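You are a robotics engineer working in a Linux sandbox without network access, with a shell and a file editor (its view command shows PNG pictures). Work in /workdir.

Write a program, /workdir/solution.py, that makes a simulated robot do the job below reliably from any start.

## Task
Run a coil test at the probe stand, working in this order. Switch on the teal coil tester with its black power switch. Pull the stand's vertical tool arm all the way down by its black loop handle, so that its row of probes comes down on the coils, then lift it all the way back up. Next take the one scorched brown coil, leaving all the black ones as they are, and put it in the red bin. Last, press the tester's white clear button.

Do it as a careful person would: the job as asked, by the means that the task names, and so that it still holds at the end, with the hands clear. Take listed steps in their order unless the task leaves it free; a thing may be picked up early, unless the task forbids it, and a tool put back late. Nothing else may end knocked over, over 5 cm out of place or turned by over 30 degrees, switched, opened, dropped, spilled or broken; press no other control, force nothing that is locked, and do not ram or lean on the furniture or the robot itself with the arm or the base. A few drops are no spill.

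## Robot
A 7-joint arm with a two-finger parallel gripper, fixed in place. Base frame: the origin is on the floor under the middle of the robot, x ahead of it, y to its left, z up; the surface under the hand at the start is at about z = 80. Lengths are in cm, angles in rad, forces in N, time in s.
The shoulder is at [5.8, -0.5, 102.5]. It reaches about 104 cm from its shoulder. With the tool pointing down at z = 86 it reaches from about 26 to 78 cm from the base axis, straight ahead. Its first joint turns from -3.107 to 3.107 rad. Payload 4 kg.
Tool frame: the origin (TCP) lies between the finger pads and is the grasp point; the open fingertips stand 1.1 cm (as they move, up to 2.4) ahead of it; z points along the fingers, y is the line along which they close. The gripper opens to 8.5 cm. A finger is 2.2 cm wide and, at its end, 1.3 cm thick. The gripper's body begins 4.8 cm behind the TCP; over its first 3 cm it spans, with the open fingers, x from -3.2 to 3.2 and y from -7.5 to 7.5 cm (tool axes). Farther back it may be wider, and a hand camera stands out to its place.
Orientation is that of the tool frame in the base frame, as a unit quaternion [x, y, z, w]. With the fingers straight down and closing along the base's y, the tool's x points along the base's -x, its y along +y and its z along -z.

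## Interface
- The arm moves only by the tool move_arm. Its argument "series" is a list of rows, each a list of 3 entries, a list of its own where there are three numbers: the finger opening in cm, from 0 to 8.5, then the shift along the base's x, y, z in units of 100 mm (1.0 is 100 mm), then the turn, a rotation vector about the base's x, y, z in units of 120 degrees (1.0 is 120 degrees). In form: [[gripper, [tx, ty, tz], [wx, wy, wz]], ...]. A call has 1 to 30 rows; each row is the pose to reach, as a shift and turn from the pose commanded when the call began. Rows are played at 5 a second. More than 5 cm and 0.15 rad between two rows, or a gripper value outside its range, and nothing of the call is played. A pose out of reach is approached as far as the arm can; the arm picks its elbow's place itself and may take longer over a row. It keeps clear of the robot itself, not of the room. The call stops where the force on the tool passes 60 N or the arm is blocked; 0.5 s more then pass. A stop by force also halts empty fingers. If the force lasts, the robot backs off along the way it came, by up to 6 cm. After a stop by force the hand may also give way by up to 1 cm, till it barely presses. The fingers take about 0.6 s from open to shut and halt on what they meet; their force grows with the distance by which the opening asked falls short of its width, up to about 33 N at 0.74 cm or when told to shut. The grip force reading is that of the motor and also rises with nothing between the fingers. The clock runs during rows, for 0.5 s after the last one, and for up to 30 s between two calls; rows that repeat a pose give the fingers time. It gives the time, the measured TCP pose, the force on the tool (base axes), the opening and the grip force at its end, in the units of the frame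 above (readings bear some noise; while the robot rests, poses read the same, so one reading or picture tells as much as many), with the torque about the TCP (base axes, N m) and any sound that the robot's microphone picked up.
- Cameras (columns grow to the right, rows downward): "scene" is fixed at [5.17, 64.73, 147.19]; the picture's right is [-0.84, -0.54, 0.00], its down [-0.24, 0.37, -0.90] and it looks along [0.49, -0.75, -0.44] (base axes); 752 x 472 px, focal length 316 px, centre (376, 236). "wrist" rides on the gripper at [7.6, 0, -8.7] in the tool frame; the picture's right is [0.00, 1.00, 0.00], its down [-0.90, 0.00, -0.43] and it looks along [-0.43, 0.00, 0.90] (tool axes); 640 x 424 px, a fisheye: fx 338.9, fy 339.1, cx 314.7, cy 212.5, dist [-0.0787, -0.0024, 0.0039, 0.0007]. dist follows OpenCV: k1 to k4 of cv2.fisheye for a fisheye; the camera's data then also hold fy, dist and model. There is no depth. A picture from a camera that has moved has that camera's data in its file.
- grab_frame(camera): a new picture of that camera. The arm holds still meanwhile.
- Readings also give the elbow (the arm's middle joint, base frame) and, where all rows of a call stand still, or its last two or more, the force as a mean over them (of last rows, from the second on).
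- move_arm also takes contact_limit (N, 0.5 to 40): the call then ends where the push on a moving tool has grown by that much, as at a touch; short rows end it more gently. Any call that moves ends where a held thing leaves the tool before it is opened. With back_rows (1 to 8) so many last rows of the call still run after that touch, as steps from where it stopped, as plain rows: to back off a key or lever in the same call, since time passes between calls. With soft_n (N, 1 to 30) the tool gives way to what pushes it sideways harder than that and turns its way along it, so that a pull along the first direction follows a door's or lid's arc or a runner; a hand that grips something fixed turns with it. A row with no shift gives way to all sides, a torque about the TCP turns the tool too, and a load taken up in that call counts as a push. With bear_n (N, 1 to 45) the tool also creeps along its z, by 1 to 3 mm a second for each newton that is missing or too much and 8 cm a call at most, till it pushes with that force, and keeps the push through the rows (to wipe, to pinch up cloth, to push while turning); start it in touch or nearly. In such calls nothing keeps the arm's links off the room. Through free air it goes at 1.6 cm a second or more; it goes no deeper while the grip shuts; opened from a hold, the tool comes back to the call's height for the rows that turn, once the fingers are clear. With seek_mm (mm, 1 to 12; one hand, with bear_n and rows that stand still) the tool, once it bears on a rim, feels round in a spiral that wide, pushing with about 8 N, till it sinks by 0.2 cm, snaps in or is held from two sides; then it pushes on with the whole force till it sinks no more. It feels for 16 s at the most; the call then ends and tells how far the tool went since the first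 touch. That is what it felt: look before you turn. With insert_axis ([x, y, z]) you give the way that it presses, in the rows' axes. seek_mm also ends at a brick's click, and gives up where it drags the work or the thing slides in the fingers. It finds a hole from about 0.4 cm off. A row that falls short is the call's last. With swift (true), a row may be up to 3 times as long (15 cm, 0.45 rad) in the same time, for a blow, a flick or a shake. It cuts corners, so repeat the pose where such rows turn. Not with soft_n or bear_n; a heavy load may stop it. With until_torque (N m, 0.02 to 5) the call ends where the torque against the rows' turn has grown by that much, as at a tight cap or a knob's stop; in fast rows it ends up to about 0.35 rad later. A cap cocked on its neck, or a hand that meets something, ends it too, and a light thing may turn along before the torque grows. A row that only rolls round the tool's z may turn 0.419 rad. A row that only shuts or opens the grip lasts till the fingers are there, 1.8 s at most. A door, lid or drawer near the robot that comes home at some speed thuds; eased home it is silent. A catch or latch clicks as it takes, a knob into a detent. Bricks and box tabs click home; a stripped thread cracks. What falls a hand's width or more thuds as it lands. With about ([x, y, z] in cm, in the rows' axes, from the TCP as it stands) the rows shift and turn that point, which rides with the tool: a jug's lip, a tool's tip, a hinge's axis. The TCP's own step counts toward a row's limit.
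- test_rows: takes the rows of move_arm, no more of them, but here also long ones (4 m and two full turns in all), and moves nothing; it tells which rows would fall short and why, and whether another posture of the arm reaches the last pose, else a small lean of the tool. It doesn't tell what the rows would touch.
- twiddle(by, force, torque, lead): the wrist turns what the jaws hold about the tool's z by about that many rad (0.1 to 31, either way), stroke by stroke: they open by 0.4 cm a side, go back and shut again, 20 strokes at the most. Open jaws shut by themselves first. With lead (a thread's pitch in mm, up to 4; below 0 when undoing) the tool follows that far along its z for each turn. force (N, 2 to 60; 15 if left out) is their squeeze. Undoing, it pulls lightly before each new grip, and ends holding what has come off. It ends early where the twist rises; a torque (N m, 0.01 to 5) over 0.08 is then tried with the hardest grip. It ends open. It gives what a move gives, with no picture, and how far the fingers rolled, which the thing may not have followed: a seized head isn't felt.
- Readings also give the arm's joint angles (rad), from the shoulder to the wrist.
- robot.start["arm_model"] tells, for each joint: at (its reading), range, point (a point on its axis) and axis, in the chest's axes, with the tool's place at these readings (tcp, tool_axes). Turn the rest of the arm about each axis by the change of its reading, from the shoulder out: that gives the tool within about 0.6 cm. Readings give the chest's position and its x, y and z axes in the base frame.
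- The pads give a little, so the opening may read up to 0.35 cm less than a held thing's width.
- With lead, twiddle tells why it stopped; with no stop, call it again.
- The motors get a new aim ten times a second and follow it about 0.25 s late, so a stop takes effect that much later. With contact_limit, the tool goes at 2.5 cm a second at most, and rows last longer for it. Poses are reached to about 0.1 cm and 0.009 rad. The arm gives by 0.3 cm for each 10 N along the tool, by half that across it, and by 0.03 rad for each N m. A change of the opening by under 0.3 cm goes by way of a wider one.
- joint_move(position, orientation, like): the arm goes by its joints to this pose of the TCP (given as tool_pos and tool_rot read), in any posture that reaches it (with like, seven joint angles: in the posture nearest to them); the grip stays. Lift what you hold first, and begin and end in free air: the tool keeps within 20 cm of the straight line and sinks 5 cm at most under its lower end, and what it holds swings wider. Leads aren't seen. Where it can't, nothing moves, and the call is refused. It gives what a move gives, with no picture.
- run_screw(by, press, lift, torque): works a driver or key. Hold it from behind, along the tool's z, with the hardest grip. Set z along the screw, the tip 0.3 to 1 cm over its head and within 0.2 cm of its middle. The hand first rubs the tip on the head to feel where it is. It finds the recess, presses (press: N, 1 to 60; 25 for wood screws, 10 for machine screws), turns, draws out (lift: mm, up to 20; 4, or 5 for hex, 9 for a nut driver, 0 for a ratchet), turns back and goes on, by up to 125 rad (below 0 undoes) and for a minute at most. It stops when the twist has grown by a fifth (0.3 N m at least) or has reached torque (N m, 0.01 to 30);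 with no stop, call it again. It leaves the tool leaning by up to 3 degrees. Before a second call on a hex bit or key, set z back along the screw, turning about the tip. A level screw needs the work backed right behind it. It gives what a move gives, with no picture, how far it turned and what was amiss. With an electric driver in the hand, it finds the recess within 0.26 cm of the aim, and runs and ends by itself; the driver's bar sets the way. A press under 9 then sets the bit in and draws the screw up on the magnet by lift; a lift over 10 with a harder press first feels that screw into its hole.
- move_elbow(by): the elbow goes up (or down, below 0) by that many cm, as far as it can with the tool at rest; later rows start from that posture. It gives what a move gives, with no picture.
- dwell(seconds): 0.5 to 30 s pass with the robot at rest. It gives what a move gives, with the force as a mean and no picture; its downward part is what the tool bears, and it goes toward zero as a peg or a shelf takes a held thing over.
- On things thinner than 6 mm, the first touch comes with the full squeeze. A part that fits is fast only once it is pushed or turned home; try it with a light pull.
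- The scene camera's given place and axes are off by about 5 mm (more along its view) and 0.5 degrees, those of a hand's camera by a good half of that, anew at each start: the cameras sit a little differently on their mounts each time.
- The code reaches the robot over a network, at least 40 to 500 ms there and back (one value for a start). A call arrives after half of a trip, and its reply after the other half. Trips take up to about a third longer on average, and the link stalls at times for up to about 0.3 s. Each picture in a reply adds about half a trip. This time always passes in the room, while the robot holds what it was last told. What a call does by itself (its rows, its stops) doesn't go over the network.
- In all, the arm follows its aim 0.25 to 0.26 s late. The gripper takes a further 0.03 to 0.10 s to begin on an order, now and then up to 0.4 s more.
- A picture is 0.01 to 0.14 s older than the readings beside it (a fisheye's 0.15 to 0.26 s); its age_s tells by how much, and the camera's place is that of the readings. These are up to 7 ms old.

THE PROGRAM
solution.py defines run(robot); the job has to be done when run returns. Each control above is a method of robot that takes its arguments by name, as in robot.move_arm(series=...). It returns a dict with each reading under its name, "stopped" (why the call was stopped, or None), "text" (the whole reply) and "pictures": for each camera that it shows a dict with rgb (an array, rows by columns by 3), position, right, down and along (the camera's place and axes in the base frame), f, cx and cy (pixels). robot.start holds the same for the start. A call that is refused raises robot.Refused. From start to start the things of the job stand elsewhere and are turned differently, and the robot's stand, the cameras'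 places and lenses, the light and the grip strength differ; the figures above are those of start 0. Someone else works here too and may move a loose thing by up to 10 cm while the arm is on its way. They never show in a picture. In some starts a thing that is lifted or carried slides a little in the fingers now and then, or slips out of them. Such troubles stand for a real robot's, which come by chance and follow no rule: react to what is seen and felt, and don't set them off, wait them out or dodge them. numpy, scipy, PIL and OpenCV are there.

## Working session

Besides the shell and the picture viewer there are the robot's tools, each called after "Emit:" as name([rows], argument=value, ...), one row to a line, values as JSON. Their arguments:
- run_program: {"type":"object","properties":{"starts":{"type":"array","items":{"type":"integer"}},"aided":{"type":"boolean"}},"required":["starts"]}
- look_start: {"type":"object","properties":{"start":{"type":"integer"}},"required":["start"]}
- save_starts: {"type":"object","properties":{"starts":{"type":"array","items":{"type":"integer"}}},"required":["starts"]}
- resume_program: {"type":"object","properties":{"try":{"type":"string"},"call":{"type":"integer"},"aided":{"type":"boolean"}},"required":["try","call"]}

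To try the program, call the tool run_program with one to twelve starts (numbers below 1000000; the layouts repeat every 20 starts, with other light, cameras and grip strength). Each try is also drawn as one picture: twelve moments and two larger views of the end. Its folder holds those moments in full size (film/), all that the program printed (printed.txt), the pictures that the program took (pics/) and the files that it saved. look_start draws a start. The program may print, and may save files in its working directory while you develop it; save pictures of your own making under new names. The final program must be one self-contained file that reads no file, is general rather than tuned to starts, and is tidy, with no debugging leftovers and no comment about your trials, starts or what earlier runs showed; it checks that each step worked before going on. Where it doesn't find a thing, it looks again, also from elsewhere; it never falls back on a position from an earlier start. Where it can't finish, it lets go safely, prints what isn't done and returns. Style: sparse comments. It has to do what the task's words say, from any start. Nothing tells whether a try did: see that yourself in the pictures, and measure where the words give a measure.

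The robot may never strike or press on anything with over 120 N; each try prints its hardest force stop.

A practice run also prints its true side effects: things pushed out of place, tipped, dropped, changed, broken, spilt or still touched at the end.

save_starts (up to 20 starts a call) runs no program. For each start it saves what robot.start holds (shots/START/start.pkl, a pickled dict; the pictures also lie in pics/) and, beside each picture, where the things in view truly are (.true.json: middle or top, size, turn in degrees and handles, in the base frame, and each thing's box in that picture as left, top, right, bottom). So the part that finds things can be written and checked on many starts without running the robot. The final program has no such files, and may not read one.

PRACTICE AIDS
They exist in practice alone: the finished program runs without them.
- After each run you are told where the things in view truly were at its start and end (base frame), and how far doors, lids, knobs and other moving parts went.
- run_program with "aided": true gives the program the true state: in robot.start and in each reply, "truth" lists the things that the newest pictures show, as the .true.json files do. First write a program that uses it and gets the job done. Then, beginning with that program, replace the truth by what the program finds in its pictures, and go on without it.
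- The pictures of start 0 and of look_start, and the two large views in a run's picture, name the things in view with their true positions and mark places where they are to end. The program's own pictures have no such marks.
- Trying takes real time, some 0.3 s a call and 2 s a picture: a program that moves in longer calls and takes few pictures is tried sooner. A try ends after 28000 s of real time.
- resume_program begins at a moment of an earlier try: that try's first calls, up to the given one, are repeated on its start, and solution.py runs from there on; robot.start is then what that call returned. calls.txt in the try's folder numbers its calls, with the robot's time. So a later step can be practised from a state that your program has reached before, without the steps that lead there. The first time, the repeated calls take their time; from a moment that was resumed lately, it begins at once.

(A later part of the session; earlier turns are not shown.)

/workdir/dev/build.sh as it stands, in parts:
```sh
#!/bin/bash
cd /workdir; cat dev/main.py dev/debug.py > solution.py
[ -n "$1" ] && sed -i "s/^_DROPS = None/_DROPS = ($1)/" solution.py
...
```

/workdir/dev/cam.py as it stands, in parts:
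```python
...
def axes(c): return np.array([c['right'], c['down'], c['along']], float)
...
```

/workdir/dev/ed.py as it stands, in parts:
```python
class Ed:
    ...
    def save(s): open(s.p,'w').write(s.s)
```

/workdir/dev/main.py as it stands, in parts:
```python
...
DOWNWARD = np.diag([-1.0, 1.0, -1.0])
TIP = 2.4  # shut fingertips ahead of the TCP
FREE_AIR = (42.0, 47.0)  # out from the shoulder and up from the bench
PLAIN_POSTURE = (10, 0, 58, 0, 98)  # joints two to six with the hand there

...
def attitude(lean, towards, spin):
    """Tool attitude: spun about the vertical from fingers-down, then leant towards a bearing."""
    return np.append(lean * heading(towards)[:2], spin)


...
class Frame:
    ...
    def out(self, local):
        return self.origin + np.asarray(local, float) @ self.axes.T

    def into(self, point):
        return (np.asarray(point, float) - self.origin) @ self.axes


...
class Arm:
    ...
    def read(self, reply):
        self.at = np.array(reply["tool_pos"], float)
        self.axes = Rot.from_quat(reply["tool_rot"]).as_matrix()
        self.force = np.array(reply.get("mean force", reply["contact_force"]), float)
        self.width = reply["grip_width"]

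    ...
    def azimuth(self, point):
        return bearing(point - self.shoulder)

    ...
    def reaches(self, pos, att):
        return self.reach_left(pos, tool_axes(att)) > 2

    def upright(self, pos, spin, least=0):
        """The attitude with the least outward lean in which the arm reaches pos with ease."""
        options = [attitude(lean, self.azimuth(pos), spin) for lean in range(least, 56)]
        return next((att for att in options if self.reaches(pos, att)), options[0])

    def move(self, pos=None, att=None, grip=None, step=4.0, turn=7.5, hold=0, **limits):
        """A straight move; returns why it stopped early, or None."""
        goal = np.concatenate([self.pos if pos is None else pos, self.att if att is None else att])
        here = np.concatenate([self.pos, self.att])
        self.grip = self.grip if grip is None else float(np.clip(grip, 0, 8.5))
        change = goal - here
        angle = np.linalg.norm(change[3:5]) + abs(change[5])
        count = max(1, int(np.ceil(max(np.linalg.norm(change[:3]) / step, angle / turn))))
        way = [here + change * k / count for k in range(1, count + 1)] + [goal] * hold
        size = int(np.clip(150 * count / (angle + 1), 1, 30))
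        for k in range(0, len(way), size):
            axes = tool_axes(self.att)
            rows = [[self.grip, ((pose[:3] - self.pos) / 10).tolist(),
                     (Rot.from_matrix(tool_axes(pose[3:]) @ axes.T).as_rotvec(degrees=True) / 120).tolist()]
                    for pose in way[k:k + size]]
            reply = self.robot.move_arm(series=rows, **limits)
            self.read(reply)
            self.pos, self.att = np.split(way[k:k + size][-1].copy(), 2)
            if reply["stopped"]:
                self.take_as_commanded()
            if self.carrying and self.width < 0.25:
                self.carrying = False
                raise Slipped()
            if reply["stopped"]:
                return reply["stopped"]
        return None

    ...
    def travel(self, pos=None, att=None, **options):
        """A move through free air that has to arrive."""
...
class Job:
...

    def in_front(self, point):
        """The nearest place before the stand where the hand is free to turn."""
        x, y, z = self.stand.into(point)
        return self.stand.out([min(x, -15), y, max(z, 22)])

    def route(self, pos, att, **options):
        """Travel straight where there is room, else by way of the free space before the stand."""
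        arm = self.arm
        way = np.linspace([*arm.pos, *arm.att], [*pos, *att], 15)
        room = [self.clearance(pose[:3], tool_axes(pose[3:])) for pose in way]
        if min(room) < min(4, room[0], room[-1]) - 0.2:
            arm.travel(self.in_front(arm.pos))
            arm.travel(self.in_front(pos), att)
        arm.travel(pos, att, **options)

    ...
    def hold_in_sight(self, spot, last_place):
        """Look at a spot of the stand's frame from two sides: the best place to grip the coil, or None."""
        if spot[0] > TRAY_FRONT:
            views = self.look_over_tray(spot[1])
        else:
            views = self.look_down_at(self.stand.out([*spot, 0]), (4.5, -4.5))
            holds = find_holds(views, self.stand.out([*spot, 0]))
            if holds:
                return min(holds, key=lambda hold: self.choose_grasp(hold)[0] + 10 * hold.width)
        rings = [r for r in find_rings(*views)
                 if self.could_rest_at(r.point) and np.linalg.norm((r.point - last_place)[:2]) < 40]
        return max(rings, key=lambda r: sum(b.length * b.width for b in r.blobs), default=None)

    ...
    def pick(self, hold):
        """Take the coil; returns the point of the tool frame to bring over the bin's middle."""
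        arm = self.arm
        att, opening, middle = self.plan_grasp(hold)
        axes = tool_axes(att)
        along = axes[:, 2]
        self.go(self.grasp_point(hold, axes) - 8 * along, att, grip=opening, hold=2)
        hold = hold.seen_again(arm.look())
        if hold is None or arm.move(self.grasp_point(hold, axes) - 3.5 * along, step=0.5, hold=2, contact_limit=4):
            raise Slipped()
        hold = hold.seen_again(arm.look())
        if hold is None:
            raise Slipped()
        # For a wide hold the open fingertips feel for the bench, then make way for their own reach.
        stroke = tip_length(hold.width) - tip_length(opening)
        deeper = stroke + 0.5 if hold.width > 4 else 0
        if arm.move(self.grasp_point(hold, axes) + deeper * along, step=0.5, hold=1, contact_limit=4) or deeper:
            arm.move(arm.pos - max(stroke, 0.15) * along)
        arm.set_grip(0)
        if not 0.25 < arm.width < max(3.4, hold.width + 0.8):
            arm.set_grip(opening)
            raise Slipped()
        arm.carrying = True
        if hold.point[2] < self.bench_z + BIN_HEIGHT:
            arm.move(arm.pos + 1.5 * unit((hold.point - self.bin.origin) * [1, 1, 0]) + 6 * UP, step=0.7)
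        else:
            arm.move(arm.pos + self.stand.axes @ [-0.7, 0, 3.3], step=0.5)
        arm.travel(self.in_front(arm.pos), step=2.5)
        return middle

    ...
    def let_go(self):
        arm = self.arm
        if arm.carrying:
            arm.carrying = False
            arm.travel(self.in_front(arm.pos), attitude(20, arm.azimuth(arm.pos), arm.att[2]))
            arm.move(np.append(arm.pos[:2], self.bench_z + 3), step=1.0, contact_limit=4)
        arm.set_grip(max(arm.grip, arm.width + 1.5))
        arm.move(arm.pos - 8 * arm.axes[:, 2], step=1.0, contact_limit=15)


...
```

```bash
cd /workdir && cp dev/main.py dev/main_v6.py && cat dev/ed.py && python3 - <<'EOF'
import sys
sys.path.insert(0,'dev')
s=open('dev/main.py').read()
def rep(a,b):
    global s
    assert s.count(a)==1,(a,s.count(a))
    s=s.replace(a,b)
rep('''    def upright(self, pos, spin, least=0):
        """The attitude with the least outward lean in which the arm reaches pos with ease."""
        options = [attitude(lean, self.azimuth(pos), spin) for lean in range(least, 56)]
        return next((att for att in options if self.reaches(pos, att)), options[0])
''','''    def leant(self, pos, att):
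        """The attitude with the least added outward lean in which the arm reaches pos with ease."""
        options = (att + attitude(lean, self.azimuth(pos), 0) for lean in range(50))
        return next((option for option in options if self.reaches(pos, option)), att)

    def upright(self, pos, spin, least=0):
        return self.leant(pos, attitude(least, self.azimuth(pos), spin))
''')
rep('''    def in_front(self, point):
        """The nearest place before the stand where the hand is free to turn."""
        x, y, z = self.stand.into(point)
        return self.stand.out([min(x, -15), y, max(z, 22)])
''','''    def in_front(self, pos, att):
        """The nearest pose before the stand where the hand is free to turn."""
        x, y, z = self.stand.into(pos)
        free = self.stand.out([min(x, -15), y, max(z, 22)])
        return free, self.arm.leant(free, att)
''')
rep('''            arm.travel(self.in_front(arm.pos))
            arm.travel(self.in_front(pos), att)
''','''            arm.travel(*self.in_front(arm.pos, arm.att))
            arm.travel(*self.in_front(pos, att))
''')
rep('''        arm.travel(self.in_front(arm.pos), step=2.5)
''','''        arm.travel(*self.in_front(arm.pos, arm.att), step=2.5)
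''')
rep('''            arm.travel(self.in_front(arm.pos), attitude(20, arm.azimuth(arm.pos), arm.att[2]))
''','''            arm.travel(*self.in_front(arm.pos, attitude(20, arm.azimuth(arm.pos), arm.att[2])))
''')
open('dev/main.py','w').write(s)
EOF
grep -n "in_front" dev/*.py | grep -v main_v; cat dev/build.sh; cat dev/droptest.py; cat dev/debug.py
```

```text
class Ed:
    def __init__(s,p): s.p=p; s.s=open(p).read()
    def rep(s,a,b):
        assert s.s.count(a)==1,(s.s.count(a),a)
        s.s=s.s.replace(a,b)
    def between(s,a,b,new):
        i=s.s.index(a); j=s.s.index(b,i) if b else len(s.s)
        s.s=s.s[:i]+new+s.s[j:]
    def save(s): open(s.p,'w').write(s.s)
dev/e2.py:50:        arm.travel(self.in_front(arm.pos), step=2.5)
dev/main.py:787:    def in_front(self, pos, att):
dev/main.py:799:            arm.travel(*self.in_front(arm.pos, arm.att))
dev/main.py:800:            arm.travel(*self.in_front(pos, att))
dev/main.py:945:        arm.travel(*self.in_front(arm.pos, arm.att), step=2.5)
dev/main.py:1026:            arm.travel(*self.in_front(arm.pos, attitude(20, arm.azimuth(arm.pos), arm.att[2])))
#!/bin/bash
cd /workdir; cat dev/main.py dev/debug.py > solution.py
[ -n "$1" ] && sed -i "s/^_DROPS = None/_DROPS = ($1)/" solution.py
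python3 -c "import solution" && echo built
[ -n "$2" ] && sed -i "s/^_SHIFT = False/_SHIFT = True/" solution.py
true

# ======== repeated drops beside walls
_ROUNDS = 5
def _coil(job):
    rep = job.arm.robot.grab_frame(camera='scene')
    return [(t['centre'], t['yaw'], t['tilt']) for t in rep.get('truth') or [] if t['name'] == 'coil part' and t.get('tilt', 0) > 4]
def _run(robot):
    job = Job(robot); arm = job.arm
    assert any(job.measure_tester(f) for f in job.tester_guesses())
    job.view_tester()
    handle, _ = job.locate_handle(Frame(job.stand.out(HANDLE_HEIGHT * UP), job.stand.yaw), (6, 6, 5))
    job.stand = Frame(np.append(handle.origin[:2], job.bench_z), handle.yaw)
    rng = np.random.default_rng(int(job.first_views[0].rgb.sum()))
    real_put, real_pick, count = job.put_in_bin, job.pick, [0]
    def pick(hold):
        tag = '%s w%.1f bin%s stand%s' % (type(hold).__name__, hold.width, job.bin.into(hold.point).round(1).tolist(), job.stand.into(hold.point).round(1).tolist())
        try: r = real_pick(hold)
        except Slipped: print('  FAILED pick', tag); raise
        print('  picked', tag, 'grip', arm.width); return r
    def put(middle):
        if count[0] >= _ROUNDS: return real_put(middle)
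        count[0] += 1
        while True:
            if rng.random() < 0.25:
                p = job.stand.out([TRAY_FRONT - rng.uniform(2.5, 5), rng.uniform(-30, 10), 0])
            else:
                k = rng.integers(2); q = rng.uniform(-1, 1, 2) * BIN_RIM; q[k] = rng.choice([-1, 1]) * (BIN_RIM[k] + rng.uniform(2.2, 3.5))
                p = job.bin.out([*q, 0])
            b = abs(job.bin.into(p)[:2]) - BIN_RIM
            if b.max() > 2.1 and -27 < job.stand.into(p)[0] < TRAY_FRONT - 2.4 and 30 < np.linalg.norm((p - arm.shoulder)[:2]) < 72: break
        m = [0, 0, TIP - 0.5] if middle is None else middle
        spin = rng.uniform(-1, 1, 3)
        place = lambda axes: p + 8 * UP - axes @ m
        _, att = job.choose(p, lambda axes: [place(axes), place(axes) + 8 * UP], lambda axes: 8 * axes[:, 0] @ spin + 8, room=1.0, width=arm.width)
        low = place(tool_axes(att))
        job.go(low + 8 * UP, att); arm.move(low, step=1.5, contact_limit=5)
        arm.carrying = False; arm.set_grip(arm.width + 2.5); arm.travel(low + 8 * UP)
        print('drop', count[0], 'at bin', job.bin.into(p).round(1).tolist()[:2])
    job.put_in_bin, job.pick = put, pick
    job.locate_bin(job.first_views)
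    place = job.stand.out([7, -4, 0])
    try:
        for _ in range(_ROUNDS + 6):
            hold = job.find_coil(place)
            if job.deep_in_bin(hold.point): print('deep in bin'); return
            try: job.put_in_bin(job.pick(hold))
            except Slipped: arm.move(arm.pos - 4 * arm.axes[:, 2], step=1.0)
            place = arm.pos + 4 * arm.axes[:, 2]
            if bin_holds_coil(job.view_bin(), job.bin): print('IN BIN'); return
        print('out of attempts')
    except NotDone as e: print('NOT DONE', e)


# ======== debug wrapper
import time as _time
import builtins as _b
np.set_printoptions(precision=2, suppress=True, linewidth=220)
_DROPS = None
_log = []
def _p(*a): _log.append(' '.join(str(x) for x in a))
def print(*a): _p(*a); _b.print(*a)
_run = run
def _fmt(v):
    if isinstance(v, Frame): return f"Frame({np.round(v.origin,2)}, {v.yaw:.1f})"
    if isinstance(v, (tuple, list)): return '(' + ', '.join(_fmt(x) for x in v) + ')'
    if isinstance(v, dict): return str(list(v))
    if isinstance(v, (float, np.floating)): return '%.2f' % v
    if isinstance(v, Blob): return 'blob%s' % np.round(v.pixel).astype(int)
    if isinstance(v, Ring): return 'ring(%s miss %.2f dir %.0f %s)' % (np.round(v.point, 2), v.miss, bearing(v.direction), _fmt(v.blobs))
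    if isinstance(v, Hold): return 'hold(%s dir %.0f w %.1f)' % (np.round(v.point, 2), bearing(v.direction), v.width)
    if isinstance(v, View): return 'view'
    return str(v)
def _wrapped(f, name):
    def g(*a, **k):
        t = _time.process_time(); r = f(*a, **k); _p('   ', name, _fmt(r), '[%.1fs]' % (_time.process_time() - t)); return r
    return g
for _n in 'find_tester match_panel read_labels fit_tester knob_turn display_lit display_changed find_handle find_bin find_rings match_lying_coil bin_holds_coil'.split():
    if _n in globals(): globals()[_n] = _wrapped(globals()[_n], _n)
Ring.seen_again = _wrapped(Ring.seen_again, 'seen_again')
for _n in 'choose_grasp plan_grasp plan_release find_coil'.split(): setattr(Job, _n, _wrapped(getattr(Job, _n), _n))
_SHIFT = False
_shifted = []
_view_bin = Job.view_bin
def _view_bin2(s):
    view = _view_bin(s)
    if _SHIFT and s.arm.carrying and not _shifted:
        rng = np.random.default_rng(int(view.rgb.sum()))
        d = rng.uniform(3, 10) * heading(s.stand.yaw + 180 + rng.uniform(-100, 100))
        _shifted.append(d); print('TEST bin belief off by', d.round(1))
        s.bin = Frame(s.bin.origin + d, s.bin.yaw + rng.uniform(-20, 20))
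    return view
Job.view_bin = _view_bin2
_arms = []
_init = Arm.__init__
def _init2(s, r): _init(s, r); _arms.append(s)
Arm.__init__ = _init2
class _Spy:
    def __init__(s, r):
        s.r = r; s.start = r.start; s.Refused = r.Refused; s.n = 0; s.rows = 0
        rng = np.random.default_rng(int(np.asarray(r.start['pictures']['wrist']['rgb'], np.int64).sum()))
        s.drop = int(rng.integers(*_DROPS)) if _DROPS else None
    def __getattr__(s, name):
        f = getattr(s.r, name)
        def g(**k):
            dropped = False
            if name == 'move_arm' and s.drop is not None and _arms and _arms[0].carrying:
                rows = k['series']
                if s.rows + len(rows) >= s.drop:
                    cut = s.drop - s.rows
                    k = dict(series=rows[:cut] + [[3.0] + list(rows[min(cut + d, len(rows) - 1)][1:]) for d in (0, 0)])
                    f(**k); s.n += 1
                    k = dict(series=[[0.0, [0, 0, 0], [0, 0, 0]]] * 3)
                    dropped = True; print('TEST DROP after row', s.drop); s.drop = None
                s.rows += len(rows)
            rep = f(**k); s.n += 1
            if dropped: rep = dict(rep, stopped='test drop')
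            if name == 'grab_frame':
                _p(s.n, 'picture', k['camera'])
                for t in rep.get('truth') or []:
                    if t['name'] in ('reject bin',) or t['name'] == 'coil part' and t.get('tilt', 0) > 4: _p('      truth', t['name'], t['centre'], t['yaw'], t['tilt'])
            elif 'tool_pos' in rep:
                extra = [l for l in rep['text'].split('\n') if not l.startswith(('t:', 'tool_', 'contact_f', 'torque', 'grip_w', 'finger_f', 'joint', 'elbow', 'chest', 'mean f', 'stopped'))]
                _p(s.n, 't%.1f' % rep['t'], len(k.get('series', [])), rep['tool_pos'], attitude_of(Rot.from_quat(rep['tool_rot']).as_matrix(), 90).round(0), 'F', np.round(rep.get('mean force', rep['contact_force']), 1).tolist(), 'w', rep['grip_width'], 'q', np.round(rep['joint angles'], 2).tolist(), 'STOP ' + str(rep['stopped'])[:90] if rep['stopped'] else '', *extra)
                if rep['stopped'] and 'torque grew' not in rep['stopped']: _b.print(s.n, rep['tool_pos'], str(rep['stopped'])[:110])
            return rep
        return g
def run(robot):
    try:
        _run(_Spy(robot))
    finally:
        open('log.txt', 'w').write('\n'.join(_log) + '\n')
```

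```bash
cd /workdir && cat dev/main.py dev/debug.py dev/droptest.py | sed 's/+ 10 \* hold.width)/- 10 * hold.width)/' > solution.py && grep -n "10 \* hold.width" solution.py && python3 -c "import solution" && echo ok
```

```text
863:                return min(holds, key=lambda hold: self.choose_grasp(hold)[0] - 10 * hold.width)
ok
```

Emit:
run_program(starts=[620], aided=true)

```text
start 620: the program ran to its end; ended at 121 s after 72 calls; force stops 0; side effects: tray22 brownc is still touched; picture: runs/017_start620/film.png
truly, at the start (base frame, cm): tester power switch middle [61.2, 16.5, 88.1], turned to 0.0 degrees (shut 0.0, open 90.0); vertical tool arm middle [67.8, -17.9, 119.8], slid to 0.0 (shut 0.0, open 11.4); coil part middle [67.8, -24.9, 94.2], turned -90.0 degrees; reject bin middle [33.9, -50.0, 82.5], turned 78.0 degrees; tester clear button middle [61.2, 7.5, 87.1], slid to -0.0 (shut 0.0, open 0.4)
truly, at the end (base frame, cm): tester power switch middle [61.2, 16.5, 88.1], turned to 0.0 degrees (shut 0.0, open 90.0); vertical tool arm middle [67.8, -17.9, 119.8], slid to 0.0 (shut 0.0, open 11.4); coil part middle [33.7, -49.9, 98.5], turned -35.0 degrees; reject bin middle [33.9, -50.0, 82.5], turned 78.0 degrees; tester clear button middle [61.2, 7.5, 87.1], slid to -0.0 (shut 0.0, open 0.4); coil part middle [59.7, -50.0, 94.1], turned -91.0 degrees; coil part middle [59.8, -43.8, 94.1], turned -90.0 degrees; coil part middle [59.5, -62.1, 94.1], turned -91.0 degrees; coil part middle [68.4, -56.2, 94.1], turned -92.0 degrees; coil part middle [68.6, -44.0, 94.1], turned -91.0 degrees; coil part middle [68.2, -68.4, 94.1], turned -91.0 degrees; coil part middle [68.3, -31.0, 94.1], turned -90.0 degrees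; coil part middle [72.8, -31.0, 94.1], turned -90.0 degrees; coil part middle [77.3, -50.3, 94.1], turned -91.0 degrees; rework tray middle [75.0, -56.5, 86.0], turned -91.0 degrees; coil part middle [77.2, -56.4, 94.1], turned -91.0 degrees
truly, parts that move: tester power switch turns from 0 (shut) to 90 (open) degrees: 0 at the start, 0 to 0 on the way, 0 at the end; vertical tool arm slides from 0 (shut) to 114 (open) mm: 0 at the start, 0 to 0 on the way, 0 at the end; tester clear button slides from 0 (shut) to 4 (open) mm: -0 at the start, -0 to -0 on the way, -0 at the end; first test probe slides from 0 (shut) to 6 (open) mm: -0 at the start, -0 to -0 on the way, -0 at the end; second test probe slides from 0 (shut) to 6 (open) mm: -0 at the start, -0 to -0 on the way, -0 at the end; third test probe slides from 0 (shut) to 6 (open) mm: -0 at the start, -0 to -0 on the way, -0 at the end; fourth test probe slides from 0 (shut) to 6 (open) mm: -0 at the start, -0 to -0 on the way, -0 at the end; infeed speed switch turns from 0 (shut) to 90 (open) degrees: 0 at the start, 0 to 0 on the way, 0 at the end
  picked Ring w1.3 bin[-28.3, -29.4, 16.1] stand[6.6, -9.1, 16.1] grip 0.66
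35 [52.47, -8.68, 98.12] stopped in row 2: the force on the tool changed by as much as was asked; the commanded pose now lies on the ro
drop 1 at bin [-11.3, -41.9]
  FAILED pick Ring w1.7 bin[0.8, -37.4, 0.2] stand[-19.7, 4.3, 0.2]
IN BIN
```

```bash
cd /workdir && tail -n 45 runs/017_start620/log.txt | cut -c1-260; ls runs/017_start620/pics | tail
```

```text
55 t90.2 5 [46.51, -31.07, 101.76] [  0.   0. -12.] F [-0.4, -0.3, 0.1] w 8.51 q [0.01, 0.89, 1.55, 1.31, -0.9, 1.72, -2.02] 
56 picture wrist
      truth coil part [42.6, -14.1, 82.3] -25.0 90
      truth reject bin [33.9, -50.0, 82.5] 78.0 0
    match_lying_coil (0.46, (hold([ 41.06 -12.88  80.95] dir -33 w 0.8), hold([ 45.97 -13.68  80.95] dir -33 w 4.5), hold([ 44.89 -12.68  80.95] dir 57 w 4.2))) [0.3s]
    match_lying_coil (0.45, (hold([ 41.22 -13.36  80.95] dir -27 w 0.8), hold([ 46.18 -13.64  80.95] dir -27 w 4.5), hold([ 45.   -12.76  80.95] dir 63 w 4.2))) [0.3s]
    find_rings (ring([ 41.09 -13.19  80.09] miss 0.05 dir -29 (blob[396  46], blob[481  60])), ring([74.82 10.02 96.49] miss 0.11 dir -123 (blob[610 346], blob[637 332])), ring([92.85 21.09 89.7 ] miss 0.11 dir 44 (blob[595 361], blob[616 349]))) [0.0s]
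57 t93.3 8 [41.93, -8.64, 101.7] [0. 0. 0.] F [-0.4, 0.8, -0.3] w 8.51 q [0.76, 0.78, 1.86, 1.79, -0.75, 1.61, -1.98] 
58 picture wrist
      truth coil part [42.6, -14.1, 82.3] -25.0 90
      truth reject bin [33.9, -50.0, 82.5] 78.0 0
59 t95.1 5 [41.89, -17.78, 101.73] [-0. -0.  0.] F [0.1, -0.8, -0.1] w 8.51 q [0.48, 0.76, 1.72, 1.69, -0.75, 1.59, -1.85] 
60 picture wrist
      truth coil part [42.6, -14.1, 82.3] -25.0 90
      truth reject bin [33.9, -50.0, 82.5] 78.0 0
    match_lying_coil (0.37, (hold([ 41.21 -12.86  80.95] dir -36 w 0.8), hold([ 46.06 -13.91  80.95] dir -36 w 4.5), hold([ 45.04 -12.86  80.95] dir 54 w 4.2))) [0.6s]
    match_lying_coil (0.36, (hold([ 41.14 -12.82  80.95] dir -36 w 0.8), hold([ 46.   -13.87  80.95] dir -36 w 4.5), hold([ 44.97 -12.82  80.95] dir 54 w 4.2))) [0.4s]
    find_rings (ring([ 41.02 -13.26  80.21] miss 0.05 dir -25 (blob[264 130], blob[364 133]))) [0.0s]
    find_coil ring([ 41.02 -13.26  80.21] miss 0.05 dir -25 (blob[264 130], blob[364 133])) [2.4s]
    choose_grasp (15.21, [  0.    -0.   150.09]) [0.0s]
    plan_grasp ([  0.    -0.   150.09], 3.68, None) [0.0s]
61 t100.7 19 [41.03, -13.52, 91.31] [ -0.  -0. 143.] F [-0.3, -0.2, -0.3] w 3.64 q [0.34, 0.44, 0.97, 1.96, -0.44, 0.97, 0.2] 
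62 t101.9 3 [41.04, -13.36, 90.69] [ -0.  -0. 150.] F [-0.0, 0.3, -0.1] w 3.64 q [0.32, 0.44, 0.94, 1.97, -0.44, 0.95, 0.31] 
63 picture wrist
      truth coil part [42.6, -14.1, 82.3] -25.0 90
      truth reject bin [33.9, -50.0, 82.5] 78.0 0
    seen_again ring([ 40.96 -13.29  80.39] miss 0.07 dir -29 (blob[264 130], blob[364 133], blob[315 188])) [0.0s]
64 t105.1 12 [40.9, -13.4, 86.12] [ -0.  -0. 150.] F [-0.1, -0.0, 0.1] w 3.64 q [0.25, 0.52, 0.86, 2.04, -0.53, 0.82, 0.4] 
65 picture wrist
      truth coil part [42.6, -14.1, 82.3] -25.0 90
      truth reject bin [33.9, -50.0, 82.5] 78.0 0
    seen_again ring([ 40.97 -13.29  80.32] miss 0.07 dir -31 (blob[264 130], blob[364 133], blob[315 188], blob[314 219])) [0.0s]
66 t107.6 9 [40.9, -13.33, 82.75] [ -0.  -0. 150.] F [-0.4, -0.1, -0.3] w 3.64 q [0.2, 0.59, 0.8, 2.08, -0.62, 0.74, 0.48] 
67 t109.5 4 [40.9, -13.33, 82.76] [ -0.  -0. 150.] F [0.3, 0.1, 0.0] w 1.7 q [0.2, 0.59, 0.8, 2.08, -0.62, 0.74, 0.48] 
68 t111.9 9 [41.26, -11.84, 88.68] [ -0.  -0. 150.] F [-0.4, 0.1, -0.4] w 0.21 q [0.33, 0.47, 0.9, 2.01, -0.47, 0.89, 0.31] 
  FAILED pick Ring w1.7 bin[0.8, -37.4, 0.2] stand[-19.7, 4.3, 0.2]
69 t113.5 5 [41.29, -11.92, 92.54] [ -0.  -0. 150.] F [0.5, 1.0, 0.4] w 0.21 q [0.39, 0.4, 0.97, 1.95, -0.39, 0.99, 0.24] 
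70 t118.1 20 [36.01, -41.6, 99.62] [-0. -0.  4.] F [-0.2, 1.2, 0.3] w 0.21 q [-0.29, 0.86, 1.44, 1.35, -0.85, 1.62, -1.47] 
71 t120.3 8 [34.43, -50.52, 101.66] [  0.   0. -40.] F [0.2, -0.1, 0.0] w 0.21 q [-0.57, 0.97, 1.47, 1.0, -1.02, 1.81, -2.24] 
72 picture wrist
      truth coil part [33.7, -49.9, 98.5] -35.0 80
      truth reject bin [33.9, -50.0, 82.5] 78.0 0
    find_bin (1.01, Frame([ 34.   -50.    80.05], 168.0)) [0.3s]
    bin_holds_coil True [0.0s]
IN BIN
073_wrist.json
073_wrist.png
075_wrist.json
075_wrist.png
079_wrist.json
079_wrist.png
081_wrist.json
081_wrist.png
091_wrist.json
091_wrist.png
```

```bash
cd /workdir && cat dev/mont.py; ls runs/017_start620/pics; tail -n 12 runs/017_start620/calls.txt
```

```text
import sys,cv2,numpy as np
out=sys.argv[1]; cols=int(sys.argv[2]); sc=float(sys.argv[3])
ims=[cv2.imread(f) for f in sys.argv[4:]]
ims=[cv2.resize(i,None,fx=sc,fy=sc,interpolation=cv2.INTER_CUBIC if sc>1 else cv2.INTER_AREA) for i in ims]
H=max(i.shape[0] for i in ims);W=max(i.shape[1] for i in ims)
ims=[cv2.copyMakeBorder(i,0,H-i.shape[0],0,W-i.shape[1],cv2.BORDER_CONSTANT) for i in ims]
while len(ims)%cols: ims.append(ims[0]*0)
cv2.imwrite(out,np.vstack([np.hstack(ims[k:k+cols]) for k in range(0,len(ims),cols)]))
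000_scene.json
000_scene.png
000_wrist.json
000_wrist.png
003_wrist.json
003_wrist.png
008_wrist.json
008_wrist.png
011_wrist.json
011_wrist.png
013_wrist.json
013_wrist.png
016_wrist.json
016_wrist.png
020_wrist.json
020_wrist.png
022_wrist.json
022_wrist.png
025_wrist.json
025_wrist.png
028_wrist.json
028_wrist.png
030_wrist.json
030_wrist.png
032_wrist.json
032_wrist.png
035_wrist.json
035_wrist.png
051_wrist.json
051_wrist.png
054_wrist.json
054_wrist.png
056_wrist.json
056_wrist.png
059_wrist.json
059_wrist.png
061_wrist.json
061_wrist.png
063_wrist.json
063_wrist.png
065_wrist.json
065_wrist.png
068_wrist.json
068_wrist.png
070_wrist.json
070_wrist.png
073_wrist.json
073_wrist.png
075_wrist.json
075_wrist.png
079_wrist.json
079_wrist.png
081_wrist.json
081_wrist.png
091_wrist.json
091_wrist.png
61 100.7 s move_arm
62 101.9 s move_arm
63 102.0 s grab_frame
64 105.1 s move_arm
65 105.2 s grab_frame
66 107.6 s move_arm
67 109.5 s move_arm
68 111.9 s move_arm
69 113.5 s move_arm
70 118.1 s move_arm
71 120.3 s move_arm
72 120.5 s grab_frame
```

```bash
cd /workdir && P=runs/017_start620/pics; python3 dev/mont.py /tmp/m.png 2 1 $P/075_wrist.png $P/079_wrist.png $P/081_wrist.png $P/091_wrist.png
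```

```text
(no output)
```

View /tmp/m.png

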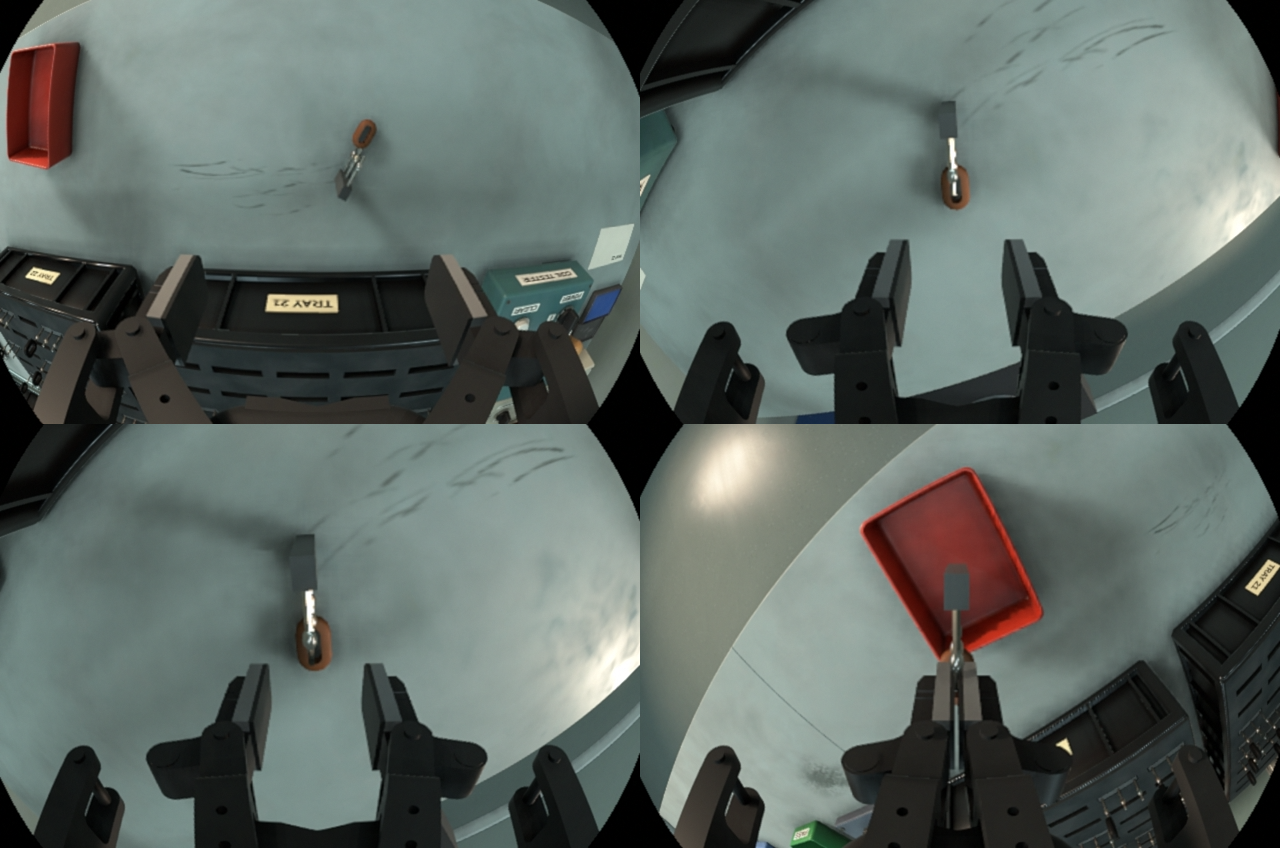

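```bash
cd /workdir && cat runs/*/log.txt | grep -o " w -\?[0-9.]* q" | awk '{print $2}' | awk '$1<0.7' | sort -n | uniq -c | tr '\n' ';'; echo; grep -h "STOP" runs/*/log.txt | grep -i "left\|held\|slip" | cut -c1-250 | head -30
```

```text
    315 0.0;    130 0.01;     37 0.02;     32 0.03;     15 0.04;      2 0.19;      4 0.21;      1 0.25;      9 0.6;     39 0.61;     27 0.62;     73 0.63;     65 0.64;     68 0.65;     61 0.66;     53 0.67;     46 0.68;     39 0.69;
99 t170.6 20 [16.15, -44.99, 101.77] [ -2.  -6. -18.] F [1.5, -0.1, -0.4] w 0.03 q [-0.65, 0.42, 0.97, 1.59, -0.32, 1.21, -1.79] STOP stopped in row 15: the held thing left the tool; the commanded pose is now the measured on heard: thud
81 t141.7 7 [2.42, -62.12, 101.42] [ 0. -0. 28.] F [0.3, -0.3, 0.9] w 0.0 q [-1.38, 0.88, 0.81, 0.74, -0.6, 1.69, -0.77] STOP stopped in row 7: the held thing left the tool; the commanded pose is now the measured one heard: thud
79 t141.1 7 [29.78, -35.02, 85.82] [-0. -0. 15.] F [-0.6, -0.2, -1.0] w 0.01 q [-0.66, 0.53, 0.45, 1.88, -0.3, 0.8, -1.61] STOP stopped in row 7: the held thing left the tool; the commanded pose is now the measured one
64 t131.7 5 [20.25, -72.52, 101.08] [ 35. -36. -46.] F [0.1, -0.1, 0.6] w 0.01 q [-1.16, 0.83, 0.88, 1.34, -1.56, 1.15, -1.52] STOP stopped in row 1: the held thing left the tool; the commanded pose is now the measured one
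79 t134.7 10 [42.69, -54.73, 101.51] [  6.  -8. -36.] F [-0.3, -1.9, 2.0] w 0.0 q [-0.64, 0.88, 1.02, 0.85, -0.78, 1.53, -2.43] STOP stopped in row 10: the held thing left the tool; the commanded pose is now the measured on heard: thud
82 t145.6 7 [54.31, -30.87, 101.2] [25. -3. -6.] F [-1.2, -1.8, 2.4] w 0.0 q [-0.26, 0.45, 0.64, 1.57, -0.68, 0.95, -2.1] STOP stopped in row 7: the held thing left the tool; the commanded pose is now the measured one
68 t150.5 8 [14.71, -60.0, 102.02] [ 34. -36. -46.] F [-0.3, -0.4, 0.5] w 0.03 q [-1.49, 0.45, 0.36, 1.77, -1.31, 0.87, -1.28] STOP stopped in row 8: the held thing left the tool; the commanded pose is now the measured one
29 t48.0 8 [14.71, -60.01, 101.86] [ 35. -36. -45.] F [-2.5, -0.9, 1.1] w 0.03 q [-1.4, 0.48, 0.51, 1.77, -1.37, 0.96, -1.24] STOP stopped in row 7: the held thing left the tool; the commanded pose is now the measured one
85 t132.2 6 [33.82, -27.24, 97.96] [0. 0. 6.] F [0.7, 1.1, 0.3] w 0.0 q [-0.09, 0.34, 0.92, 1.8, -0.3, 1.15, -1.93] STOP stopped in row 1: the held thing left the tool; the commanded pose is now the measured one heard: thud
47 t89.7 6 [21.91, -50.62, 100.19] [ 5. -1.  9.] F [-0.8, 0.4, 2.4] w 0.0 q [-1.1, 0.54, 0.37, 1.3, -0.28, 1.3, -1.5] STOP stopped in row 6: the held thing left the tool; the commanded pose is now the measured one
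165 t312.7 9 [7.51, -73.69, 88.71] [ 10. -11. -47.] F [0.6, 0.6, -0.1] w 0.0 q [-1.5, 1.08, 0.47, 0.66, -0.63, 1.32, -2.15] STOP stopped in row 9: the held thing left the tool; the commanded pose is now the measured one
32 t67.4 8 [58.06, -31.98, 101.94] [51. -0.  0.] F [-0.9, -1.9, 0.9] w 0.0 q [-0.72, 0.43, 0.18, 1.8, -1.31, 0.72, -1.31] STOP stopped in row 8: the held thing left the tool; the commanded pose is now the measured one
49 t89.2 9 [10.9, -66.7, 101.47] [ 13. -12. -43.] F [2.8, -1.4, 0.6] w 0.04 q [-1.42, 0.77, 0.47, 0.9, -0.6, 1.37, -2.08] STOP stopped in row 3: the held thing left the tool; the commanded pose is now the measured one
113 t197.2 9 [13.91, -63.47, 85.94] [ -0.  -0. -43.] F [0.2, 0.5, 1.2] w 0.0 q [-1.28, 0.96, 0.43, 0.96, -0.36, 1.28, -2.24] STOP stopped in row 8: the held thing left the tool; the commanded pose is now the measured one
129 t223.5 6 [13.89, -64.07, 100.7] [  0.  -1. -43.] F [-1.0, -0.1, 1.2] w 0.0 q [-1.32, 0.91, 0.48, 0.6, -0.38, 1.68, -2.3] STOP stopped in row 6: the held thing left the tool; the commanded pose is now the measured one
```

```bash
cd /workdir && python3 - <<'EOF'
import sys
sys.path.insert(0,'dev')
from ed import Ed
e=Ed('dev/main.py')
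e.rep('''TIP = 2.4  # shut fingertips ahead of the TCP
''','''TIP = 2.4  # shut fingertips ahead of the TCP
EMPTY = 0.12  # a smaller opening has nothing in it, not even one of a coil's posts
''')
e.rep("if self.carrying and self.width < 0.25:","if self.carrying and self.width < EMPTY:")
e.rep("if not 0.25 < arm.width < max(3.4, hold.width + 0.8):","if not EMPTY < arm.width < max(3.4, hold.width + 0.8):")
e.rep('''                arm.move(arm.pos - 4 * arm.axes[:, 2], step=1.0)
            place''','''                arm.move(arm.pos - 4 * arm.axes[:, 2], grip=max(arm.grip, 2), step=1.0)
            place''')
e.save()
e=Ed('dev/droptest.py')
e.rep("except Slipped: arm.move(arm.pos - 4 * arm.axes[:, 2], step=1.0)","except Slipped: arm.move(arm.pos - 4 * arm.axes[:, 2], grip=max(arm.grip, 2), step=1.0)")
e.save()
EOF
cat dev/main.py dev/debug.py dev/droptest.py > solution.py && python3 -c "import solution" && echo ok
```

```text
ok
```

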